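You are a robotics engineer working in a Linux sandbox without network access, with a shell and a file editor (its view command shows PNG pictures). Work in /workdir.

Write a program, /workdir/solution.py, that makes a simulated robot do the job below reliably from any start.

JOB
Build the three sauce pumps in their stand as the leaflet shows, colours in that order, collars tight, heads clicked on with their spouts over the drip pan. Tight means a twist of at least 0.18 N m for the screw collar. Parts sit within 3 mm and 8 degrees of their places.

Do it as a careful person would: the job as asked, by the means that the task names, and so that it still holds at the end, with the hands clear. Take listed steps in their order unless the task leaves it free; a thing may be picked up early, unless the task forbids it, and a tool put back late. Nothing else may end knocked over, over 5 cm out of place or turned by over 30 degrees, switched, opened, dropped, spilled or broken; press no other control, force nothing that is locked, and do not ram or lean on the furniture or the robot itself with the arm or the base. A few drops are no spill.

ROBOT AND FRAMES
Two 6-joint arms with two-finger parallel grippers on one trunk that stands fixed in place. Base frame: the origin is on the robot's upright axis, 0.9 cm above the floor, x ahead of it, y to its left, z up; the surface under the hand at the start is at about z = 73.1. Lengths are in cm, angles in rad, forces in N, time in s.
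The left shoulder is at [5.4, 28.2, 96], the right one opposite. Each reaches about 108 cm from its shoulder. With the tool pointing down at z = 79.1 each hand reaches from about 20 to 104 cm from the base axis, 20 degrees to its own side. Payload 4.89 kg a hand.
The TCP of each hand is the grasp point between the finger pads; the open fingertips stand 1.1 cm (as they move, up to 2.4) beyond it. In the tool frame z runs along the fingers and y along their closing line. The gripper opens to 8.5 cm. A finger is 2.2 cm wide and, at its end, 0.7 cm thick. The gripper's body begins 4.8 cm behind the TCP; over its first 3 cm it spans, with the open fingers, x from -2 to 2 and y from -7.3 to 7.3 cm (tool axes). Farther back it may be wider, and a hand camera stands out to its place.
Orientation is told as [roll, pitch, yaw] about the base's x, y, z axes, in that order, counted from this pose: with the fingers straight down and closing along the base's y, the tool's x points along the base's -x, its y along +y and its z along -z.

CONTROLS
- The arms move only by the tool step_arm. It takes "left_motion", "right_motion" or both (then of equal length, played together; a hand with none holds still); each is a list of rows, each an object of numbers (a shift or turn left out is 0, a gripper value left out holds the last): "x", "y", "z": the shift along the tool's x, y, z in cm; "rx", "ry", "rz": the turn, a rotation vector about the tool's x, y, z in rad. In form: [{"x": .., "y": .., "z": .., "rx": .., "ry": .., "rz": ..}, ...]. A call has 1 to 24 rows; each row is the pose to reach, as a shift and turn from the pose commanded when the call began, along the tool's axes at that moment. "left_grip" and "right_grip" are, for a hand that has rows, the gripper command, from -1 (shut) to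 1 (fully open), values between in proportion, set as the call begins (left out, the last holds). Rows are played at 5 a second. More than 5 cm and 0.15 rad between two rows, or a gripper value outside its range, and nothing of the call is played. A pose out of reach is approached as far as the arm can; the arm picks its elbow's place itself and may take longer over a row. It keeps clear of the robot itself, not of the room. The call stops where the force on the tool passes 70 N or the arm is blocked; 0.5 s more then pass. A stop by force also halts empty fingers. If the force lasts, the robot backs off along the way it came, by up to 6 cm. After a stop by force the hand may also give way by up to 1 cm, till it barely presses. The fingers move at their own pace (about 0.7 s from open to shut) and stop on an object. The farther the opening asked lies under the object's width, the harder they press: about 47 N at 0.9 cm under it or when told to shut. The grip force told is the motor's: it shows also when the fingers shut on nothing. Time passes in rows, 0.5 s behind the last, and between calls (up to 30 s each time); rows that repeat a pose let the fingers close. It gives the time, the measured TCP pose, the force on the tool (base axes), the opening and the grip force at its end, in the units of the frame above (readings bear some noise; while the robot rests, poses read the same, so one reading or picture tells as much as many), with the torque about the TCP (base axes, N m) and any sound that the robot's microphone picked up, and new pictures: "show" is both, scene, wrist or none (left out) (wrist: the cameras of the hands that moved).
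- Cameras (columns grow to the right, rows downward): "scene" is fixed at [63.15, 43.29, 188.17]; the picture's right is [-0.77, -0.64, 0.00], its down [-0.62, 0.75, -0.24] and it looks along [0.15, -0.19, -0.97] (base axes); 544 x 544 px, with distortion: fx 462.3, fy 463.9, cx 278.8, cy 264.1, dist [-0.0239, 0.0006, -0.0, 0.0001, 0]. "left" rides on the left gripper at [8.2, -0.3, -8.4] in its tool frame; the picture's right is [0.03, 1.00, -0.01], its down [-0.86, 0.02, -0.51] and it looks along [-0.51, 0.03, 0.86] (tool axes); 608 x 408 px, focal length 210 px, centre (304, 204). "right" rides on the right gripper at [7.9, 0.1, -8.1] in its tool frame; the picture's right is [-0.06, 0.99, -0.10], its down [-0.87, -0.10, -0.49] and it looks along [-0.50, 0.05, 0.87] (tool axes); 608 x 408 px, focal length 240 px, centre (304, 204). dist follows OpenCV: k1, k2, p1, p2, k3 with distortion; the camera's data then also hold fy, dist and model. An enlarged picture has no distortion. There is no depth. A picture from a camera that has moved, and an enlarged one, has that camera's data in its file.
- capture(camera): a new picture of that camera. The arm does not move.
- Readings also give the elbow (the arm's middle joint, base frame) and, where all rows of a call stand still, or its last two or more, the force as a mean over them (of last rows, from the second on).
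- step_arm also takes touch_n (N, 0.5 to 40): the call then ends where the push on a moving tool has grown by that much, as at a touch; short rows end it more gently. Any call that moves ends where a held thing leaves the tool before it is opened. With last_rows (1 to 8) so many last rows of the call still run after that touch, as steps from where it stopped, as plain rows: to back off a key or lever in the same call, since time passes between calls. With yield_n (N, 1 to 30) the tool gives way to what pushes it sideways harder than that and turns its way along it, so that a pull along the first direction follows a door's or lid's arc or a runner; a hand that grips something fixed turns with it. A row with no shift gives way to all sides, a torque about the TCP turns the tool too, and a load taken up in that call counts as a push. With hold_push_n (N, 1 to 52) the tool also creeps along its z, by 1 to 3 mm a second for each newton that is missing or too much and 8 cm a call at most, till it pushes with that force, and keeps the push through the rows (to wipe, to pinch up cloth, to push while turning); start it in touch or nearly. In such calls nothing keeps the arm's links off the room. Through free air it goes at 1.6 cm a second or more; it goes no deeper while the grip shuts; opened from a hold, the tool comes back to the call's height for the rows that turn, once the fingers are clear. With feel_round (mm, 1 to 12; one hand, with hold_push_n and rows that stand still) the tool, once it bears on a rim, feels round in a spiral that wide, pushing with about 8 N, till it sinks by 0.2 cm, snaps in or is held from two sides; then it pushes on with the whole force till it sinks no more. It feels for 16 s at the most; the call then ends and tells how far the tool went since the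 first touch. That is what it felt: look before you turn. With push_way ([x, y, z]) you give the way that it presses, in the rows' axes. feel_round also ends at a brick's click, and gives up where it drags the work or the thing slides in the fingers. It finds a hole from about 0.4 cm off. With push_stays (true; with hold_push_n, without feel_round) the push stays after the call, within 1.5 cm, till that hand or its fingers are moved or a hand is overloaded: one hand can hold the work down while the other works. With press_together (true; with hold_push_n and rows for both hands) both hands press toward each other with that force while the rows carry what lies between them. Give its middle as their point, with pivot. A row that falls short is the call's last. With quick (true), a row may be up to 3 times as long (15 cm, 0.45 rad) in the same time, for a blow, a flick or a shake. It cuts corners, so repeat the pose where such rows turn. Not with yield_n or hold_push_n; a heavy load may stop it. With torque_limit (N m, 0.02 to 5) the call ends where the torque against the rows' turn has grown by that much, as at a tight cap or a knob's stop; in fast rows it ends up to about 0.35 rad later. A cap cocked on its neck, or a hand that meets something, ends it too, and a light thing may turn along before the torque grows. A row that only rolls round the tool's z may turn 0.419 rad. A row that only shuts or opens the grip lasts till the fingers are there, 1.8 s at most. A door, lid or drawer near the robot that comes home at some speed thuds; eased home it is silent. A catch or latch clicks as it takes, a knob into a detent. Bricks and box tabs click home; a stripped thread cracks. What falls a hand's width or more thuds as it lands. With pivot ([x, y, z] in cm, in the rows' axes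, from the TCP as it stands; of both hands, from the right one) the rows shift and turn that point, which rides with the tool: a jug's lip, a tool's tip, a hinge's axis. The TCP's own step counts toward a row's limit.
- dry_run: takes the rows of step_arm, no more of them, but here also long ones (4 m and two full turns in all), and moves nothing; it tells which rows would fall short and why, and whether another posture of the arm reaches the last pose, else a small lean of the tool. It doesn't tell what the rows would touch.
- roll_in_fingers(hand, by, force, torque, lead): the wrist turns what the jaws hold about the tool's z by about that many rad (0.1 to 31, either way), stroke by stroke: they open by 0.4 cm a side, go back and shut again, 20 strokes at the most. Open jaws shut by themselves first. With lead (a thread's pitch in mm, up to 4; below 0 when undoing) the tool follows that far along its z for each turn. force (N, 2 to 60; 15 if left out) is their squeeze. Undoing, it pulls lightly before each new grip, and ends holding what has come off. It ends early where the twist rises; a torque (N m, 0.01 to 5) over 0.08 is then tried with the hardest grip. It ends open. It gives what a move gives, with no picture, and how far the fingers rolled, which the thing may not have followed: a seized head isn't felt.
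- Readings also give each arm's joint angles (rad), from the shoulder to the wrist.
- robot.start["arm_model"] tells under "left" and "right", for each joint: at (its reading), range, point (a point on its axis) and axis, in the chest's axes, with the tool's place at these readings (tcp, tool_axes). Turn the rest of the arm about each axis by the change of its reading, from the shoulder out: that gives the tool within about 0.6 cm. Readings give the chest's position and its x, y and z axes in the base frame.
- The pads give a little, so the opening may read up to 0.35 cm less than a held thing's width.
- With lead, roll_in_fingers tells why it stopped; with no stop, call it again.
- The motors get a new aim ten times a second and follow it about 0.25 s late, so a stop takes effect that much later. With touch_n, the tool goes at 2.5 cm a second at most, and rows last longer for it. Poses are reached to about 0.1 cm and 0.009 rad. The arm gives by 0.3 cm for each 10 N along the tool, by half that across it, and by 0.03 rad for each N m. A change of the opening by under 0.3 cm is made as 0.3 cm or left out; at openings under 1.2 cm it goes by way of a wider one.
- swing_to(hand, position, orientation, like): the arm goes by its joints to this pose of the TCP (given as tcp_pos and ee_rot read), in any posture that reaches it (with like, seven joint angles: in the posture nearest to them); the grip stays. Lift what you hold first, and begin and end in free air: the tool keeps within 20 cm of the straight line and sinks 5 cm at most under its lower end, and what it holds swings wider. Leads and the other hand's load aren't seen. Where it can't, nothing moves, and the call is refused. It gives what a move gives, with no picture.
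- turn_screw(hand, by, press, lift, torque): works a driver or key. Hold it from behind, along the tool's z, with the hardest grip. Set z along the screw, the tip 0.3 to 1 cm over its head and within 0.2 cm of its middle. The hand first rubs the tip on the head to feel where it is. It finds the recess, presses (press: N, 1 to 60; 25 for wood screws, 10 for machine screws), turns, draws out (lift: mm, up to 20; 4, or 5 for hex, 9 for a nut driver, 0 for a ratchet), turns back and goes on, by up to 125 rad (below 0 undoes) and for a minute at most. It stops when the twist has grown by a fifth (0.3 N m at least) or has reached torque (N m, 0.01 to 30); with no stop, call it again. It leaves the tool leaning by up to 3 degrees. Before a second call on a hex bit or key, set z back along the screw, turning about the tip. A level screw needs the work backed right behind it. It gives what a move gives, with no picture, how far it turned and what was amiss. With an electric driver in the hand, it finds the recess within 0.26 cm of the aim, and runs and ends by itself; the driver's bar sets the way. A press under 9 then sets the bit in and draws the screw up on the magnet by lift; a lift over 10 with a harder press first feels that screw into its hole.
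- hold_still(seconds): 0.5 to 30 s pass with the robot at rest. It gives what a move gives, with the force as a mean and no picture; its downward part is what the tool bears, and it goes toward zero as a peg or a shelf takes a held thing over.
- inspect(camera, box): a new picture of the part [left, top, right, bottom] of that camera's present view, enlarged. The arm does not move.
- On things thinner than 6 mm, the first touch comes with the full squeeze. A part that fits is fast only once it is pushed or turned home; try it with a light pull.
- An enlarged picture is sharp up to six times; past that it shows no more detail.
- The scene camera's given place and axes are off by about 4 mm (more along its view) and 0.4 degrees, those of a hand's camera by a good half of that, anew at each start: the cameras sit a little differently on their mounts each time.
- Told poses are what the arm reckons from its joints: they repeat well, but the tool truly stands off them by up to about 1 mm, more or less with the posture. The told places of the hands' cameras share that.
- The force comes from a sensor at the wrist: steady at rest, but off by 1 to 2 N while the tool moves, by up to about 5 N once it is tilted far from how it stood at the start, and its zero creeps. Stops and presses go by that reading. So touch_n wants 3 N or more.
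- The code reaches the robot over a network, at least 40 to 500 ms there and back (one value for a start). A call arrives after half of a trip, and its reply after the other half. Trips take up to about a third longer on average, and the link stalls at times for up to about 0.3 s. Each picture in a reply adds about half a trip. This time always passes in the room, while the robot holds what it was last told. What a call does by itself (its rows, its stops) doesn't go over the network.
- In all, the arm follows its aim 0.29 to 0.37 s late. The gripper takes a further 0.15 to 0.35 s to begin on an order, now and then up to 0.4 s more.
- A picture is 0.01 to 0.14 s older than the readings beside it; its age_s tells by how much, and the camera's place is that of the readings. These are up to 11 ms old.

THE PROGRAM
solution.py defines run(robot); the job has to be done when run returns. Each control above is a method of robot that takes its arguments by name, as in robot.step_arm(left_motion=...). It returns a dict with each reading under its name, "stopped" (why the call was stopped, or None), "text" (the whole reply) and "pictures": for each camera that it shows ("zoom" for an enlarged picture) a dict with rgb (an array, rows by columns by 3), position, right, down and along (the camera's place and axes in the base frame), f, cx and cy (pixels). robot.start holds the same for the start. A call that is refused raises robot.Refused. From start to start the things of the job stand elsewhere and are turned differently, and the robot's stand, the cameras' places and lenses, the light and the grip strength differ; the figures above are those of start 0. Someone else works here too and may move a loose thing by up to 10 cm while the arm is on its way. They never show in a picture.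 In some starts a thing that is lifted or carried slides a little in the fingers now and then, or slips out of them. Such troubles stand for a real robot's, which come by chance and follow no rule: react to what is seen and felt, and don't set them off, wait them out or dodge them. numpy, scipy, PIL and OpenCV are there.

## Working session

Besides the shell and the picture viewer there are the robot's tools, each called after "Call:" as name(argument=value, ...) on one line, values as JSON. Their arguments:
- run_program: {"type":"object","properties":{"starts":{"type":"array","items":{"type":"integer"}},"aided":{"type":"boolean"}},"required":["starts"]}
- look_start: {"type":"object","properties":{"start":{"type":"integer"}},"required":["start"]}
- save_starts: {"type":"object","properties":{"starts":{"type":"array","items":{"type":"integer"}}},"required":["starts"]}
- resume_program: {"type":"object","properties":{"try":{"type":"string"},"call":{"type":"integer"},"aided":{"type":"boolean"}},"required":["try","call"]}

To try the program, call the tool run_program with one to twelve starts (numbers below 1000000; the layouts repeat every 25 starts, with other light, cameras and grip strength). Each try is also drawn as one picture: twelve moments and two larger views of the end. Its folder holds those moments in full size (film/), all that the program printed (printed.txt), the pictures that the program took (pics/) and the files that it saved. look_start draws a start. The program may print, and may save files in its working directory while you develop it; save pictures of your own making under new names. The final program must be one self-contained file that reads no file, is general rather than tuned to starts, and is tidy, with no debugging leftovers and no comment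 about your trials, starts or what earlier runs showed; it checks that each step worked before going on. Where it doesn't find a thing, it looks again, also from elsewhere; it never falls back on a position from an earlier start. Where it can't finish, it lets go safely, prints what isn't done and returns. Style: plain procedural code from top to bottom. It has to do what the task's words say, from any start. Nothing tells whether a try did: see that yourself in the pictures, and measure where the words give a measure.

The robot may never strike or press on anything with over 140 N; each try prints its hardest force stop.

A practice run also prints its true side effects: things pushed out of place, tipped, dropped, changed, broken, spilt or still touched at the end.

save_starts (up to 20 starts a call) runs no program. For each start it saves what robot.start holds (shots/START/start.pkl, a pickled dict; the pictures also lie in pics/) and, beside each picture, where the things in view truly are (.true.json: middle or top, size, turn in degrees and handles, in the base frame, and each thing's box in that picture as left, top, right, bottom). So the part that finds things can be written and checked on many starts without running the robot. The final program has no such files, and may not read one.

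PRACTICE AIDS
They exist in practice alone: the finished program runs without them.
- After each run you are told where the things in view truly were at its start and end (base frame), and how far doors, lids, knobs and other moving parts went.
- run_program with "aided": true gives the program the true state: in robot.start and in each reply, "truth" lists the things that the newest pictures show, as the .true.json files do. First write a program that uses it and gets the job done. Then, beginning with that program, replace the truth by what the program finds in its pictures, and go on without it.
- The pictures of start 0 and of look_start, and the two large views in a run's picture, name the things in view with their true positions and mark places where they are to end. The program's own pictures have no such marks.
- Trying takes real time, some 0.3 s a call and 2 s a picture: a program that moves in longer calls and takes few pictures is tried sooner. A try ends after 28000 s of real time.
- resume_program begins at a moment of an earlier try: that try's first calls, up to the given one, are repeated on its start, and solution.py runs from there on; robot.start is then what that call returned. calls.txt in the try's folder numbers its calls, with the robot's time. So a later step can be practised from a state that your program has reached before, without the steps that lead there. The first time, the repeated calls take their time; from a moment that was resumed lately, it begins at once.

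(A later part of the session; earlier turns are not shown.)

View /workdir/tmp/a.png

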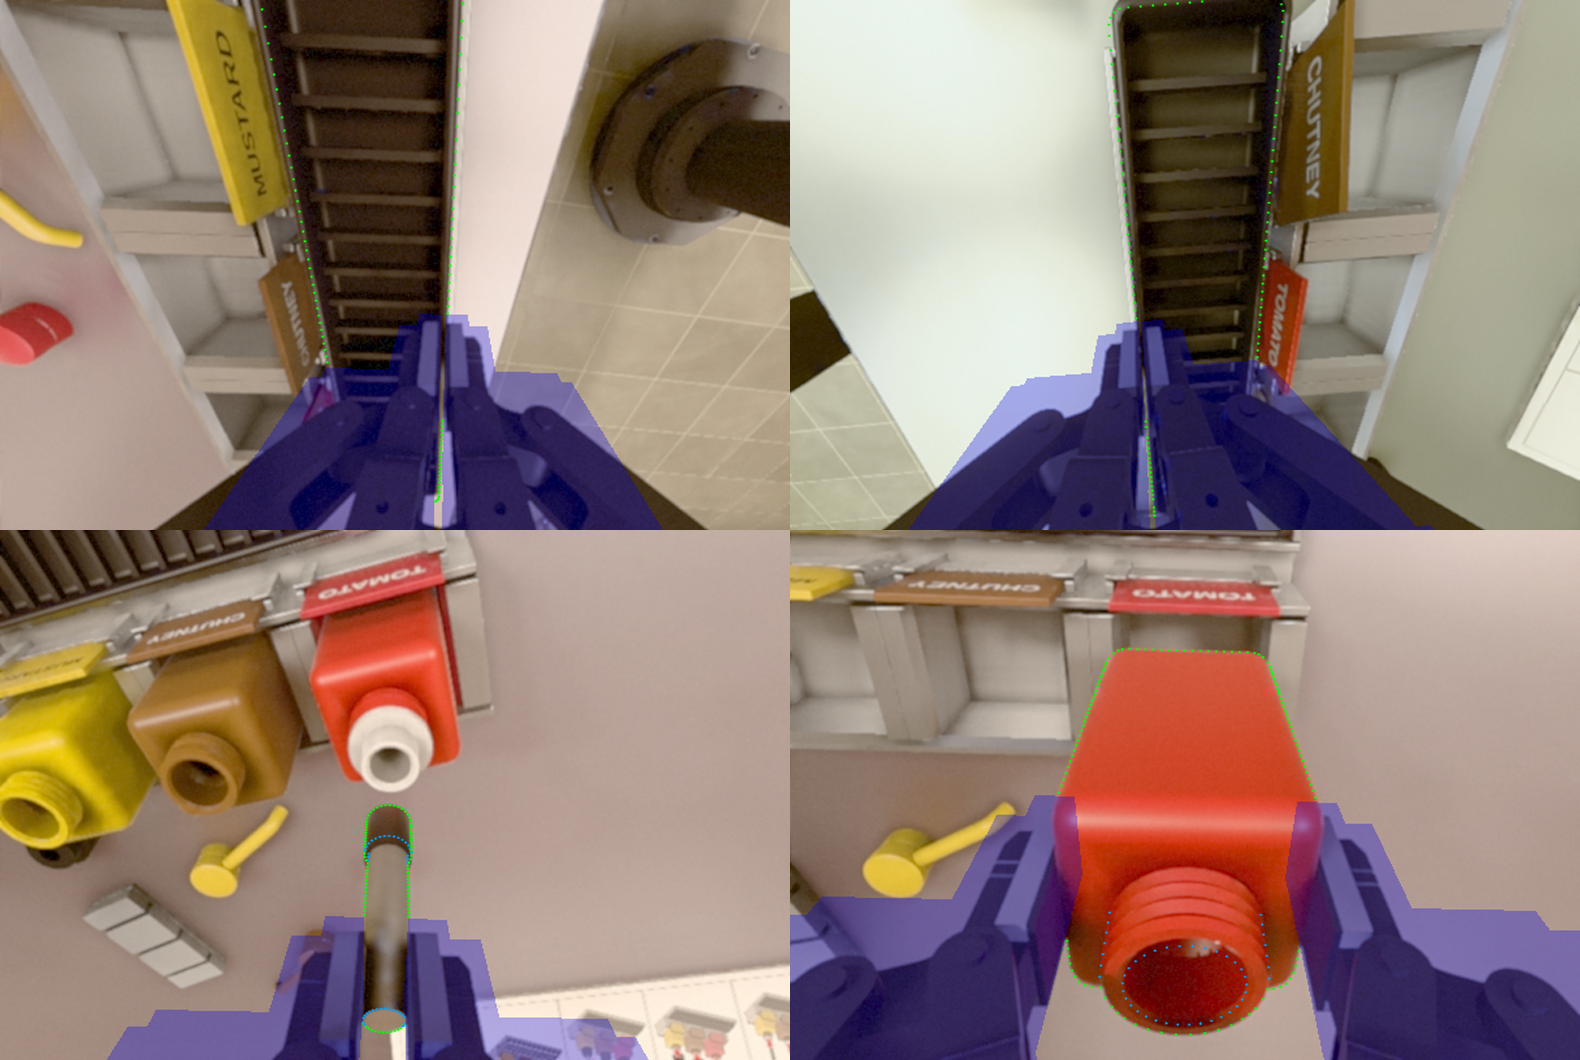

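```bash
cd /workdir && cat build.sh && wc -l src/*.py && cat src/00_head.py src/10_frames.py src/20_solids.py src/25_things.py
```

```text
#!/bin/sh
# ./build.sh final | ./build.sh [extra dev file]
cd /workdir
if [ "$1" = final ]; then cat src/[0-9]*.py > solution.py; else cat src/[0-9]*.py $1 src/z_log.py > solution.py; fi
python3 -m py_compile solution.py && wc -l solution.py
   20 src/00_head.py
   58 src/10_frames.py
  122 src/20_solids.py
  160 src/25_things.py
  120 src/30_arms.py
  178 src/40_vision.py
  186 src/45_search.py
  169 src/50_plan.py
  218 src/60_look.py
  146 src/70_carry.py
  268 src/80_job.py
    4 src/x7.py
    8 src/x8.py
    8 src/x9.py
   86 src/z_log.py
 1751 total
"""Build three sauce pumps in their stand, as the leaflet shows.

The hand cameras survey the table, and every thing is found by fitting the edges of its
shape to the pictures. The stand is set where both arms reach it. Each part is then looked
at again, picked up, measured in the fingers, put in under force control and checked.
Lengths are in cm, angles in rad, forces in N. A pose is a 4 x 4 matrix.
"""

import math
from functools import cache
from types import SimpleNamespace

import cv2
import numpy as np
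from scipy.spatial import ConvexHull, cKDTree
from scipy.spatial.transform import Rotation


class Mishap(RuntimeError):
    """Something went amiss that another attempt may put right."""


# ----------------------------------------------------------------------------
# Frames
# ----------------------------------------------------------------------------

def frame(axes, place):
    pose = np.eye(4)
    pose[:3, :3], pose[:3, 3] = axes, place
    return pose


def shift(x=0.0, y=0.0, z=0.0):
    return frame(np.eye(3), (x, y, z))


def spin(x=0.0, y=0.0, z=0.0):
    """The pose that turns by this rotation vector."""
    return frame(cv2.Rodrigues(np.array([x, y, z], float))[0], (0, 0, 0))


def turn_of(pose):
    """The rotation vector of a pose."""
    return Rotation.from_matrix(pose[:3, :3]).as_rotvec()


def yaw_of(pose):
    return math.atan2(pose[1, 0], pose[0, 0])


def inverse(pose):
    return frame(pose[:3, :3].T, -pose[:3, :3].T @ pose[:3, 3])


def apply(pose, points):
    return np.asarray(points, float) @ pose[:3, :3].T + pose[:3, 3]


def length(vector):
    return float(np.linalg.norm(vector))


def unit(vectors):
    return vectors / (np.linalg.norm(vectors, axis=-1, keepdims=True) + 1e-12)


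def apart(one, two):
    """The distance and the angle between two poses."""
    return length(one[:3, 3] - two[:3, 3]), length(turn_of(inverse(one) @ two))


def turns(count):
    """So many even turns about z."""
    return np.array([spin(z=math.tau * k / count) for k in range(count)])


UP = np.array([0.0, 0.0, 1.0])
DOWN = spin(y=math.pi)


# ----------------------------------------------------------------------------
# Shapes: convex solids, with points along their edges and over their skin
# ----------------------------------------------------------------------------

def box(x0, x1, y0, y1, z0, z1):
    return [(x, y, z) for x in (x0, x1) for y in (y0, y1) for z in (z0, z1)]


def ring(radius, z, x=0.0, y=0.0, sides=32):
    angles = np.arange(sides + 1) * math.tau / sides
    return [(x + radius * math.cos(a), y + radius * math.sin(a), z) for a in angles]


def lathe(*profile):
    """The corners of a round solid with this profile of (radius, z)."""
    return [point for radius, z in profile for point in ring(radius, z)]


def rounded(half_x, half_y, radius, *profile):
    """The corners of a box with rounded sides and this profile of (inset, z)."""
    return [(sx * (half_x - radius + (radius - inset) * math.cos(a)),
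             sy * (half_y - radius + (radius - inset) * math.sin(a)), z)
            for inset, z in profile for sx in (-1, 1) for sy in (-1, 1)
            for a in np.linspace(0, math.pi / 2, 5)]


def rod(start, end, radius):
    """The corners of a round bar that lies in the plane x = 0."""
    across = np.cross(unit(np.subtract(end, start)), (1.0, 0.0, 0.0))
    return [np.add(tip, (x, 0, 0)) + y * across
            for tip in (start, end) for x, y, _ in ring(radius, 0, sides=16)]


def depth_outside(planes, points):
    """How far points lie outside a convex solid at least; negative inside."""
    return (points @ planes[:, :3].T + planes[:, 3]).max(axis=1)


def thinned(points, spacing):
    """One point of each cell of this size."""
    return points[np.unique((points / spacing).round(), axis=0, return_index=True)[1]]


def skin_of(hull):
    """Points all over the faces of a convex hull."""
    points = []
    for corners in hull.points[hull.simplices]:
        steps = np.linspace(0, 1, 2 + int(length(np.ptp(corners, axis=0)) / 0.3))
        a, b = (part.ravel() for part in np.meshgrid(steps, steps))
        points.append(np.column_stack([a, b, 1 - a - b])[a + b < 1.001] @ corners)
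    return np.concatenate(points)


def make_shape(solids, marks=(), spacing=0.25):
    """Sample solids, and lines (points, face normal) that are drawn on them."""
    hulls = [ConvexHull(corners) for corners in solids]
    planes = [np.unique(hull.equations.round(6), axis=0) for hull in hulls]
    edges = [(a, b, normal, normal, True, -1)
             for line, normal in marks for a, b in zip(line, line[1:])]
    for owner, hull in enumerate(hulls):
        for face, neighbours in enumerate(hull.neighbors):
            for corner, other in enumerate(neighbours):
                one, two = hull.equations[face, :3], hull.equations[other, :3]
                if other > face and one @ two < 0.99999:
                    a, b = hull.points[np.delete(hull.simplices[face], corner)]
                    edges.append((a, b, one, two, one @ two < 0.7, owner))
    rows = []
    for a, b, one, two, sharp, owner in edges:
        way = np.subtract(b, a)
        count = max(1, round(length(way) / spacing))
        rows += [(*(a + way * (k + 0.5) / count), *way / count, *one, *two, sharp, owner)
                 for k in range(count)]
    rows = np.array(rows)
    for owner, solid in enumerate(planes):
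        buried = depth_outside(solid, rows[:, :3]) < 0.004
        rows = rows[~buried | (rows[:, 13] == owner) | (rows[:, 13] < 0)]
    corners = np.concatenate(solids)
    middle = (np.min(solids[0], axis=0) + np.max(solids[0], axis=0)) / 2
    return SimpleNamespace(
        scale=1.0, solids=solids, planes=planes, corners=corners, middle=middle,
        size=np.linalg.norm(corners - middle, axis=1).max(),
        skin=thinned(np.concatenate([rows[:, :3], *map(skin_of, hulls)]), 0.35),
        at=rows[:, 0:3], way=rows[:, 3:6], one=rows[:, 6:9], two=rows[:, 9:12],
        sharp=rows[:, 12] > 0)


def sized(shape, scale):
    """A shape at this scale of its design."""
    factor = scale / shape.scale
    changed = {name: getattr(shape, name) * factor
               for name in ("scale", "size", "corners", "middle", "skin", "at", "way")}
    changed["solids"] = [np.multiply(corners, factor) for corners in shape.solids]
    changed["planes"] = [planes * (1, 1, 1, factor) for planes in shape.planes]
    return SimpleNamespace(**{**vars(shape), **changed})


def crossings(shape, points, eye):
    """Which sight lines pass through a shape before their point, and which behind it."""
    before = np.zeros(len(points), bool)
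    behind = np.zeros(len(points), bool)
    for planes in shape.planes:
        here = points @ planes[:, :3].T + planes[:, 3]
        change = here - (planes[:, :3] @ eye + planes[:, 3])
        part = here / np.where(np.abs(change) < 1e-9, 1e-9, change)
        enter = np.where(change > -1e-9, part, -np.inf).max(axis=1)
        leave = np.where(change <= -1e-9, part, np.inf).min(axis=1)
        before |= (enter < leave) & (leave > 0) & (enter < 1)
        behind |= (enter < leave) & (leave <= 0)
    return before, behind


def outline(shape, eye):
    """Which edge points of a shape are seen from eye, and which of those lie on its rim."""
    sight = eye - shape.at
    one = (shape.one * sight).sum(axis=1) > 0
    two = (shape.two * sight).sum(axis=1) > 0
    index = np.flatnonzero((one != two) | (one & shape.sharp))
    lifted = shape.at[index] + 0.01 * unit(shape.one[index] + shape.two[index])
    hidden, backed = crossings(shape, lifted, eye)
    return index[~hidden], ((one != two)[index] & ~backed)[~hidden]


# ----------------------------------------------------------------------------
# The things, at their design size; the true scale is measured on the stand
# ----------------------------------------------------------------------------

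SIGNS = (-1, 1)
POCKETS = (-8.0, 0.0, 8.0)
RACK_HOLES = (-5.5, 0.0, 5.5)
SHEET = shift(z=0.5) @ spin(x=math.pi / 3)


def stand_shape():
    """x runs to the right as seen from the tray, y from the tray to the pockets."""
    solids = [box(-12.5, 12.5, -7.6, 7.6, 0, 0.5), box(-12.5, 12.5, -7.6, -7.27, 0.5, 1.55),
              box(-12.5, 12.5, -1.65, -1.3, 0.5, 1.55)]
    wall = ((3.4, 0.5), (3.4, 5.0), (3.1, 5.0), (2.8, 4.2), (2.8, 0.5))
    divider = ((2.78, 0.5), (2.78, 4.2), (3.1, 5.0), (4.9, 5.0), (5.22, 4.2), (5.22, 0.5))
    end = ((10.78, 0.5), (10.78, 4.2), (11.1, 5.0), (12.5, 5.0), (12.5, 0.5))
    lip = ((-0.28, 0.5), (-0.28, 3.7), (-0.51, 4.2), (-0.56, 4.2), (-0.56, 0.5))
    for sign in SIGNS:
        solids.append([(x, 3.55 + sign * y, z) for x in (-12.5, 12.5) for y, z in wall])
        solids += [[(sign * x, y, z) for y in (0.75, 6.35) for x, z in profile]
                   for profile in (divider, end)]
        solids.append(box(sign * 12.1, sign * 12.5, -7.27, -1.65, 0.5, 1.55))
        for middle in POCKETS:
            solids.append(box(middle + sign * 3.1, middle + sign * 3.4, -0.28, 0.15, 0.5, 4.2))
            solids.append([(middle + sign * x, y, z) for x in (2.6, 3.4) for y, z in lip])
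    solids += [box(middle - 3.1, middle + 3.1, -0.28, 0.15, 0.5, 2.7) for middle in POCKETS]
    return make_shape(solids, spacing=0.35)


def plate_shape():
    return make_shape([box(-3, 3, -0.15, 0.15, 0, 4.2)], spacing=0.15)


def pan_shape():
    return make_shape([rounded(11.92, 2.62, 0.45, (0.2, 0), (0, 0.2), (0, 2.0))], spacing=0.35)


def bottle_shape():
    body = rounded(2.69, 2.69, 0.63, (0.61, 0), (0.32, 0.09), (0.09, 0.35), (0, 0.7),
                   (0, 8.84), (0.05, 9.08), (0.18, 9.29), (0.38, 9.42), (0.61, 9.47))
    neck = lathe((1.57, 9.47), (1.57, 11.0), (1.47, 11.1))
    return make_shape([body, neck], [(ring(1.14, 11.1), UP)])


def barrel_shape():
    return make_shape([lathe((0.375, 5.56), (1.05, 6.8), (1.05, 9.55)),
                       lathe((0.375, 0), (0.375, 5.56)), lathe((1.56, 9.55), (1.56, 9.9)),
                       lathe((1.05, 9.9), (1.05, 11.1))], [(ring(0.78, 11.1), UP)])


def plunger_shape():
    return make_shape([lathe((0.6, 1.6), (0.6, 7.35), (0.48, 7.5)),
                       lathe((0.72, 0), (0.72, 1.6))], spacing=0.15)


def collar_shape():
    return make_shape([lathe((2.08, 0), (2.08, 1.77), (1.48, 2.05)),
                       lathe((1.48, 2.05), (1.48, 3.0), (1.38, 3.1))], [(ring(0.65, 3.1), UP)])


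def head_shape():
    """The spout points along -y."""
    return make_shape([lathe((1.48, 1.04), (1.59, 2.43), (0.95, 2.6), (0.1, 2.7)),
                       lathe((1.48, 0), (1.48, 1.04)), rod((0, -1, 1.74), (0, -6.52, 1.74), 0.43),
                       rod((0, -6.52, 1.74), (0, -7.36, 0.64), 0.4)])


def rack_shape():
    """The plungers stand along x; the tall bridge lies toward +y."""
    solids = [box(-9, 9, -2.27, 8.5, 0, 0.5), box(-9, 9, -2, 2, 0.5, 3),
              box(-9, 9, 3.5, 8.5, 9.7, 10.2)]
    solids += [box(sign * 9, sign * 8.3, 3.5, 8.5, 0.5, 9.7) for sign in SIGNS]
    holes = [(ring(radius, z, x, y, 16), UP)
             for x in RACK_HOLES for radius, y, z in ((0.825, 0, 3), (1.2, 6, 10.2))]
    return make_shape(solids, holes, spacing=0.4)


def block_shape():
    """The slotted block in which the name plates stand."""
    teeth = [box(-2.48, 2.48, sign * near, sign * far, 0.55, 1.75)
             for sign in SIGNS for near, far in ((0.2, 3.3), (3.7, 5.45))]
    return make_shape([box(-2.48, 2.48, -5.45, 5.45, 0, 0.55)] + teeth)


def leaflet_shape():
    """A board that leans back toward +y, with the lines between its panels."""
    lines = [((x, 0.8, 0), (x, 27.5, 0)) for x in np.linspace(-20.5, 20.5, 6)]
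    lines += [((-20.5, y, 0), (20.5, y, 0)) for y in (0.8, 14.15, 27.5)]
    return make_shape([apply(SHEET, box(-21.5, 21.5, 0, 30.7, -0.1, 0))],
                      [(apply(SHEET, line), SHEET[:3, 2]) for line in lines], spacing=0.8)


def pads_shape(opening):
    """The two finger pads, in the tool frame."""
    tip, half = fingertip(opening), opening / 2
    profile = [(1.1, tip - 3.74)] + [(0.6 + 0.5 * math.cos(a), tip - 0.5 + 0.5 * math.sin(a))
                                     for a in np.linspace(0, math.pi / 2, 6)]
    return make_shape([[(side * x, sign * y, z) for side in SIGNS for x, z in profile
                        for y in (half, half + 0.665)] for sign in SIGNS],
                      [([(1.1, sign * (half + 0.15), tip - back) for back in (0.5, 3.74)],
                        (1, 0, 0)) for sign in SIGNS], spacing=0.15)


# For each kind: its shape, its tint, how many turns about z look alike (0: any), and the ways
# it rests, as (tilt about its x, height above the table).
KINDS = {
    "pan": (pan_shape, "black", 2, [(0, 0)]),
    "stand": (stand_shape, "grey", 1, [(0, 0)]),
    "leaflet": (leaflet_shape, "white", 1, [(0, 0.45)]),
    "rack": (rack_shape, "grey", 1, [(0, 0)]),
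    "bottle": (bottle_shape, "vivid", 4, [(0, 0), (math.pi / 2, 0)]),
    "plate": (plate_shape, "vivid", 2, [(0, 0.55), (math.pi / 2, 0)]),
    "block": (block_shape, "any", 2, [(0, 0)]),
    "head": (head_shape, "vivid", 1, [(0, 0), (math.pi, 0)]),
    "collar": (collar_shape, "black", 0, [(0, 0), (math.pi / 2, 0), (math.pi, 0)]),
    "barrel": (barrel_shape, "grey", 0, [(1.447, 0)]),
    "plunger": (plunger_shape, "grey", 0, [(1.59, 0)]),
}


@cache
def design(kind):
    return KINDS[kind][0]()


def new_thing(world, kind, pose, hue=None):
    return SimpleNamespace(kind=kind, shape=sized(design(kind), world.scale), tint=KINDS[kind][1],
                           pose=pose, parts=[], hue=hue, colour=None, pump=None, home=None)


def place(thing, pose):
    """Give a thing a new pose; the parts that it holds go along."""
    for part in thing.parts:
        place(part, pose @ inverse(thing.pose) @ part.pose)
    thing.pose = pose


def family(thing):
    """A thing with all that it holds."""
    return [thing] + [member for part in thing.parts for member in family(part)] if thing else []


def detach(world, part):
    for thing in world.things:
        thing.parts = without(thing.parts, part)


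def middle_of(thing):
    return apply(thing.pose, thing.shape.middle)


def all_of(world, kind):
    return [thing for thing in world.things if thing.kind == kind]


def without(things, *left_out):
    return [thing for thing in things if all(thing is not other for other in left_out)]
```

```bash
cd /workdir && cat src/30_arms.py src/40_vision.py
```

```text
# ----------------------------------------------------------------------------
# Arms: reach, bulk and plain moves
# ----------------------------------------------------------------------------

SHOULDER = np.array([6.0, 42.0, 96.0])
UPPER_ARM, FOREARM, WRIST, SIDE_STEP, TOOL = 42.5, 39.2, 10.0, 13.4, 24.2
OPEN = 8.5


def posture(hand, poses):
    """How the arm holds each tool pose: its angles, its stretch and where its joints are."""
    shoulder = SHOULDER * (1, hand.side, 1)
    wrist = poses[..., :3, 3] - TOOL * poses[..., :3, 2]
    x, y, z = np.moveaxis(wrist - shoulder, -1, 0)
    out = np.sqrt(np.maximum(x * x + y * y - SIDE_STEP ** 2, 1.0))
    heading = np.arctan2(y, x) + np.arctan2(hand.side * SIDE_STEP, out)
    ahead = np.stack([np.cos(heading), np.sin(heading), 0 * heading], axis=-1)
    forward = np.einsum("...i,...ij->...j", ahead, poses[..., :3, :3])
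    leftward = np.einsum("...i,...ij->...j", np.cross(UP, ahead), poses[..., :3, :3])
    pitch = np.arctan2(-forward[..., 2], -poses[..., 2, 2])
    lean = np.arcsin(np.clip(leftward[..., 2], -1, 1))
    roll = np.arctan2(-leftward[..., 0], leftward[..., 1])
    out, z = out - WRIST * np.cos(pitch), z + WRIST * np.sin(pitch)
    stretch = np.hypot(out, z)
    rise = np.arctan2(z, out) + np.arccos(np.clip(
        (UPPER_ARM ** 2 + stretch ** 2 - FOREARM ** 2) / (2 * UPPER_ARM * stretch), -1, 1))
    elbow = shoulder + UPPER_ARM * (np.cos(rise)[..., None] * ahead + np.sin(rise)[..., None] * UP)
    cuff = shoulder + out[..., None] * ahead + z[..., None] * UP
    knuckle = cuff - hand.side * SIDE_STEP * np.cross(UP, ahead)
    reached = (stretch > 28) & (stretch < 80.6) & (np.abs(roll) < 2.97) & (np.abs(lean) < 1.1)
    return SimpleNamespace(angles=np.stack([heading, pitch, lean, roll], axis=-1), stretch=stretch,
                           joints=np.stack([elbow, cuff, knuckle, wrist], axis=-2), reached=reached)


def fingertip(opening):
    """How far the fingertips stand beyond the TCP."""
    return math.sqrt(5.715 ** 2 - (opening / 2 - 0.52) ** 2) - 3.21


def gripper_balls(opening):
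    """Balls (x, y, z, radius) that fill the gripper and its camera, in the tool frame."""
    tip, half = fingertip(opening), opening / 2
    finger = [(x, half + 0.36, tip - back, 0.4)
              for x in (-0.75, 0, 0.75) for back in (0.36, 1.0, 1.8, 2.6, 3.4)]
    finger += [(x, half + 0.8, tip - back, 0.55) for x in (-0.55, 0.55) for back in (1.2, 2.1, 3.0)]
    finger += [(x, half + y, tip - back, 0.7)
               for x in (-1.3, 0, 1.3) for y, back in ((0.9, 4.2), (1.8, 4.6), (2.5, 5.1))]
    finger += [(0, half + 1.2, tip - 6.8, 2.2), (0, half / 2 + 2.8, -9.0, 2.4),
               (-1.6, 1.6, -8.4, 2.3), (1.6, 1.6, -8.4, 2.3)]
    body = [(0, 0, -back, 4.6) for back in (11, 14, 17, 20)]
    body += [(-4.4, 0, -11, 2.6), (8.4, 0, -10.2, 3.0), (5.5, 0, -13.5, 2.8)]
    return np.array(finger + [(x, -y, z, radius) for x, y, z, radius in finger] + body)


def note(hand, reply):
    """Keep the readings of a reply."""
    name, hand.reply = hand.name, reply
    hand.clicks += any(sound in reply["text"].partition("heard")[2] for sound in ("snap", "click"))
    axes = Rotation.from_euler("xyz", reply[f"{name}_ee_rot"]).as_matrix()
    hand.tool = frame(axes, reply[f"{name}_tcp_pos"]) @ DOWN
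    hand.force = np.array(reply[f"{name}_contact_force"], float)
    hand.opening = min(reply[f"{name}_grip_width"], OPEN + 0.1)


def between(hand, start, end, step=4.5):
    """Poses along a straight line, turning the way that keeps the wrist in its range."""
    first, last = posture(hand, np.array([start, end])).angles
    count = max(1, math.ceil(apart(start, end)[0] / step))
    while True:
        poses = [start] + [
            frame(Rotation.from_euler("ZYX", angles[:3]).as_matrix(), place)
            @ spin(z=angles[3]) @ DOWN
            for angles, place in zip(np.linspace(first, last, count + 1)[1:],
                                     np.linspace(start[:3, 3], end[:3, 3], count + 1)[1:])]
        widest = max(apart(one, two)[1] for one, two in zip(poses, poses[1:]))
        if widest < 0.14:
            return poses[1:]
        count = math.ceil(count * widest / 0.135)


def check_load(hand):
    """Let the load's pose follow the hand, and notice when the fingers have lost it."""
    if hand.load:
        place(hand.load, hand.tool @ hand.hold)
        if (hand.opening < max(hand.width - 0.7, hand.width / 2)
                or "left the tool" in (hand.reply["stopped"] or "")):
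            kind, hand.load = hand.load.kind, None
            raise Mishap(f"the {kind} slipped out of the fingers")


def play(hand, poses, opening=None, **guard):
    """Move through poses; tell whether the move ran to its end."""
    if opening is not None:
        guard[f"{hand.name}_grip"] = float(np.clip(2 * opening / OPEN - 1, -1, 1))
    for first in range(0, len(poses), 24):
        batch = poses[first:first + 24]
        steps = [inverse(hand.aim) @ pose for pose in batch]
        rows = [dict(zip(("x", "y", "z", "rx", "ry", "rz"),
                         map(float, (*step[:3, 3], *turn_of(step))))) for step in steps]
        note(hand, hand.robot.step_arm(**{f"{hand.name}_motion": rows}, **guard))
        lag = inverse(batch[-1]) @ hand.tool
        distance, angle = apart(batch[-1], hand.tool)
        trust = 1.0 if hand.reply["stopped"] or distance > 0.12 or angle > 0.012 else 0.25
        hand.aim = batch[-1] @ shift(*trust * lag[:3, 3]) @ spin(*trust * turn_of(lag))
        check_load(hand)
        if hand.reply["stopped"]:
            return False
    return True


def move(hand, pose, step=4.5, **guard):
    """Move straight to a pose and settle there."""
    return play(hand, between(hand, hand.aim, pose, step) + [pose], **guard)


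def set_opening(hand, opening):
    """Drive the fingers to an opening and wait till they stand."""
    play(hand, [hand.aim] * 6, opening)


# ----------------------------------------------------------------------------
# Vision: fit the edges of a shape to pictures
# ----------------------------------------------------------------------------

# How far a fit may shift (cm) and turn (rad) something along and about x, y, z.
FIXED = (0, 0, 0, 0, 0, 0)
ON_TABLE = (1.0, 1.0, 0.02, 0.002, 0.002, 0.3)
LOOSE = (1.0, 1.0, 0.1, 0.03, 0.03, 0.3)
UPRIGHT = (1.0, 1.0, 0.5, 0, 0, 0.2)
IN_FINGERS = (0.15, 0.03, 0.15, 0.01, 0.04, 0.02)
IN_PLACE = (0.3, 0.3, 0.03, 0, 0, 0.01)
SEATED = (0.15, 0.15, 0.3, 0.003, 0.003, 0.1)
FREE = (0.5, 0.5, 0.5, 0.05, 0.05, 0.1)
CAMERA_PLAY = (0.02, 0.02, 0.02, 0.006, 0.006, 0.006)


def camera_of(picture):
    return picture.tool @ picture.hand.mount


def pixels_of(picture, seen):
    """The pixels of points that are given in the camera's frame."""
    return seen[..., :2] / np.maximum(seen[..., 2:], 0.3) * picture.f + picture.centre


def sample(image, pixels):
    """The values of an image at an array (rows, columns, 2) of pixels; 0 outside it."""
    return cv2.remap(image, pixels.astype(np.float32), None, cv2.INTER_LINEAR)


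def blot(mask, pixels):
    cv2.fillConvexPoly(mask, cv2.convexHull(pixels.round().astype(np.int32)), 0)


def ramp(values, low, high):
    return np.clip((values - low) / (high - low), 0, 1)


def tinted(colours, tint):
    """How well colours, told against the grey around, go with a tint: 0 to 1."""
    red, blue, light = colours[..., 0], colours[..., 2], colours.max(axis=-1)
    vivid = ramp((red - blue) / (red + 0.5), 0.22, 0.36)
    black = ramp(light, 0.7, 0.4) * (1 - vivid)
    return {"vivid": vivid, "black": black, "white": ramp(colours.min(axis=-1), 0.9, 1.3),
            "grey": (1 - vivid) * ramp(light, 0.2, 0.45), "any": 1 + 0 * red}[tint]


def make_picture(hand, shot):
    """A picture with its slopes, its colours against the grey around, and its free part."""
    picture = SimpleNamespace(hand=hand, tool=hand.tool, f=shot["f"], rgb=shot["rgb"],
                              centre=np.array([shot["cx"], shot["cy"]], np.float32) - 0.5)
    tip, half = fingertip(hand.opening), hand.opening / 2
    hiding = [box(-2.2, 2.2, -4, 4, -7.5, -5.9)]
    for sign in SIGNS:
        hiding += [box(-1.15, 1.15, sign * (half - 0.04), sign * (half + 0.85), -3, tip + 0.05),
                   box(-0.9, 0.9, sign * half, sign * (half + 1.6), -3, tip - 0.4),
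                   box(-1.6, 1.6, sign * (half + 0.1), sign * (half + 3.3), -5, tip - 3.7),
                   box(-2.1, 2.1, sign * half, sign * (half + 3.3), -7, tip - 4.6)
                   + box(-2.1, 2.1, sign * 0.5, sign * 4, -7.5, -7)]
    picture.free = np.ones(shot["rgb"].shape[:2], np.float32)
    for corners in hiding:
        blot(picture.free, pixels_of(picture, apply(inverse(hand.mount), corners)))
    smooth = cv2.GaussianBlur(shot["rgb"].astype(np.float32), (0, 0), 0.9)
    values = smooth[picture.free > 0][::7]
    plain = values[(values.min(axis=1) > 0.55 * values.max(axis=1)) & (values.max(axis=1) > 60)]
    picture.colours = smooth / (np.median(plain if len(plain) > 500 else values, axis=0) + 1)
    picture.slopes = [cv2.Sobel(smooth, cv2.CV_32F, *order, scale=1 / 8)
                      for order in ((1, 0), (0, 1))]
    return picture


def edges_in_view(thing, picture, others):
    """The edge points of a thing that a picture should show."""
    camera = camera_of(picture)
    index, rim = outline(thing.shape, apply(inverse(thing.pose), camera[:3, 3]))
    points = apply(thing.pose, thing.shape.at[index])
    seen = apply(inverse(camera), points)
    pixels = pixels_of(picture, seen)
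    ways = pixels_of(picture, seen + thing.shape.way[index] @ thing.pose[:3, :3].T
                     @ camera[:3, :3]) - pixels
    shown = (sample(picture.free, pixels[None])[0] > 0.99) & (seen[:, 2] > 2)
    sights = unit(points - camera[:3, 3])
    for other in others:
        passing = np.linalg.norm(np.cross(middle_of(other) - camera[:3, 3], sights), axis=1)
        near = np.flatnonzero(shown & (passing < other.shape.size))
        if other is not thing and len(near):
            into = inverse(other.pose)
            shown[near] = ~crossings(other.shape, apply(into, (points - 0.15 * sights)[near]),
                                     apply(into, camera[:3, 3]))[0]
    normals = unit(ways[:, ::-1] * (-1, 1))
    across = np.column_stack([normals, -(normals * seen[:, :2]).sum(axis=1) / seen[:, 2]])
    outward = (thing.shape.one + thing.shape.two)[index] @ thing.pose[:3, :3].T @ camera[:3, :3]
    across *= np.copysign(1, (across * outward).sum(axis=1, keepdims=True))
    weights = np.minimum(np.linalg.norm(ways, axis=1), 10) * np.where(rim, 0.1, 0.04)
    return SimpleNamespace(points=points[shown], pixels=pixels[shown], normals=across[shown, :2],
                           across=across[shown] @ camera[:3, :3].T, weights=weights[shown],
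                           grain=seen[shown, 2] / picture.f, rim=rim[shown])


def edges_nearby(picture, view, reach, tint):
    """Offsets (cm) and strengths of the picture's edges across each edge point of a view."""
    reach = int(np.clip(reach / np.median(view.grain), 4, 45))
    steps = np.arange(-reach, reach + 1.0)
    pixels = view.pixels[:, None] + steps[:, None] * view.normals[:, None]
    slope_x, slope_y = (sample(slopes, pixels) for slopes in picture.slopes)
    x, y = view.normals.T[..., None, None]
    across = np.linalg.norm(slope_x * x + slope_y * y, axis=2)
    along = np.linalg.norm(slope_y * x - slope_x * y, axis=2)[:, 1:-1]
    left, here, right = across[:, :-2], across[:, 1:-1], across[:, 2:]
    peak = (here > left) & (here >= right) & (here > 2 * along)
    offsets = steps[1:-1] + peak * (left - right) / np.minimum(2 * (left + right) - 4 * here, -1e-6)
    strengths = peak * sample(picture.free, pixels)[:, 1:-1] * here ** 2 / (here ** 2 + 25)
    if tint in ("vivid", "black"):
        inside = sample(picture.colours, pixels[:, 1:-1] - 2.5 * view.normals[:, None])
        strengths *= 1 - 0.9 * view.rim[:, None] * (1 - tinted(inside, tint)) ** 2
    best = np.argsort(-strengths, axis=1)[:, :5]
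    return (np.take_along_axis(offsets, best, 1) * view.grain[:, None],
            np.take_along_axis(strengths, best, 1))


def levers(view, pivot):
    """How far each edge point moves across its edge for a shift and turn in a pivot's axes."""
    return np.hstack([view.across @ pivot[:3, :3],
                      np.cross(view.points - pivot[:3, 3], view.across) @ pivot[:3, :3]])


def fit(thing, pictures, others=(), play=ON_TABLE, doubt=0.4, pivot=None, growth=0, mount=FIXED):
    """Move a thing onto its edges in the pictures; tell what share of them is there.

    doubt is how far off it may be. Its size may change by growth, and the camera's place on
    the hand by mount. The thing moves in the axes of pivot, or else in the base's.
    """
    stiffness = 1 / (np.array([*play, growth, *mount]) + 1e-6) ** 2
    moved = np.zeros(13)
    for spread in [*np.geomspace(doubt, 0.02, 6), 0.015]:
        axes = shift(*middle_of(thing)) if pivot is None else pivot
        rows = []
        for picture in pictures:
            view = edges_in_view(thing, picture, others)
            if len(view.points) > 3:
                swell = (view.across * (view.points - thing.pose[:3, 3])).sum(axis=1)
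                rows.append((np.column_stack([levers(view, axes), swell,
                                              -levers(view, picture.tool)]),
                             *edges_nearby(picture, view, 3 * spread, thing.tint),
                             view.weights, view.grain))
        if not rows:
            return 0.0
        effects, offsets, strengths, weights, grain = map(np.concatenate, zip(*rows))
        blur = np.hypot(spread, 0.8 * grain)
        step = np.zeros(13)
        for _ in range(6):
            misses = (offsets - (effects @ step)[:, None]) / blur[:, None]
            shares = strengths * np.exp(-0.5 * misses ** 2)
            shares /= shares.sum(axis=1, keepdims=True) + 0.15
            pulls = shares * (weights / (2 * blur) ** 2)[:, None]
            step = np.linalg.solve((effects.T * pulls.sum(axis=1)) @ effects + np.diag(stiffness),
                                   effects.T @ (pulls * offsets).sum(axis=1) - stiffness * moved)
        moved += step
        place(thing, axes @ shift(*step[:3]) @ spin(*step[3:6]) @ inverse(axes) @ thing.pose)
        thing.shape = sized(thing.shape, thing.shape.scale * (1 + step[6]))
        hand = pictures[0].hand
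        hand.mount = shift(*step[7:10]) @ spin(*step[10:]) @ hand.mount
    misses = (offsets - (effects @ step)[:, None]) / np.hypot(0.05, grain)[:, None]
    return float((strengths * np.exp(-0.5 * misses ** 2)).max(axis=1) @ weights / (weights.sum() + 2))


def refit(thing, pictures, others, play, pivot=None):
    """Fit a thing close to where it is thought to be, unless it fits clearly better farther off."""
    start, best, best_pose = thing.pose, -1.0, None
    for doubt in (0.12, 0.35, 0.9):
        place(thing, start)
        share = fit(thing, pictures, others, np.multiply(play, max(1, doubt / 0.3)), doubt, pivot)
        if share > best + 0.04:
            best, best_pose = share, thing.pose
    place(thing, best_pose)
    return best
```

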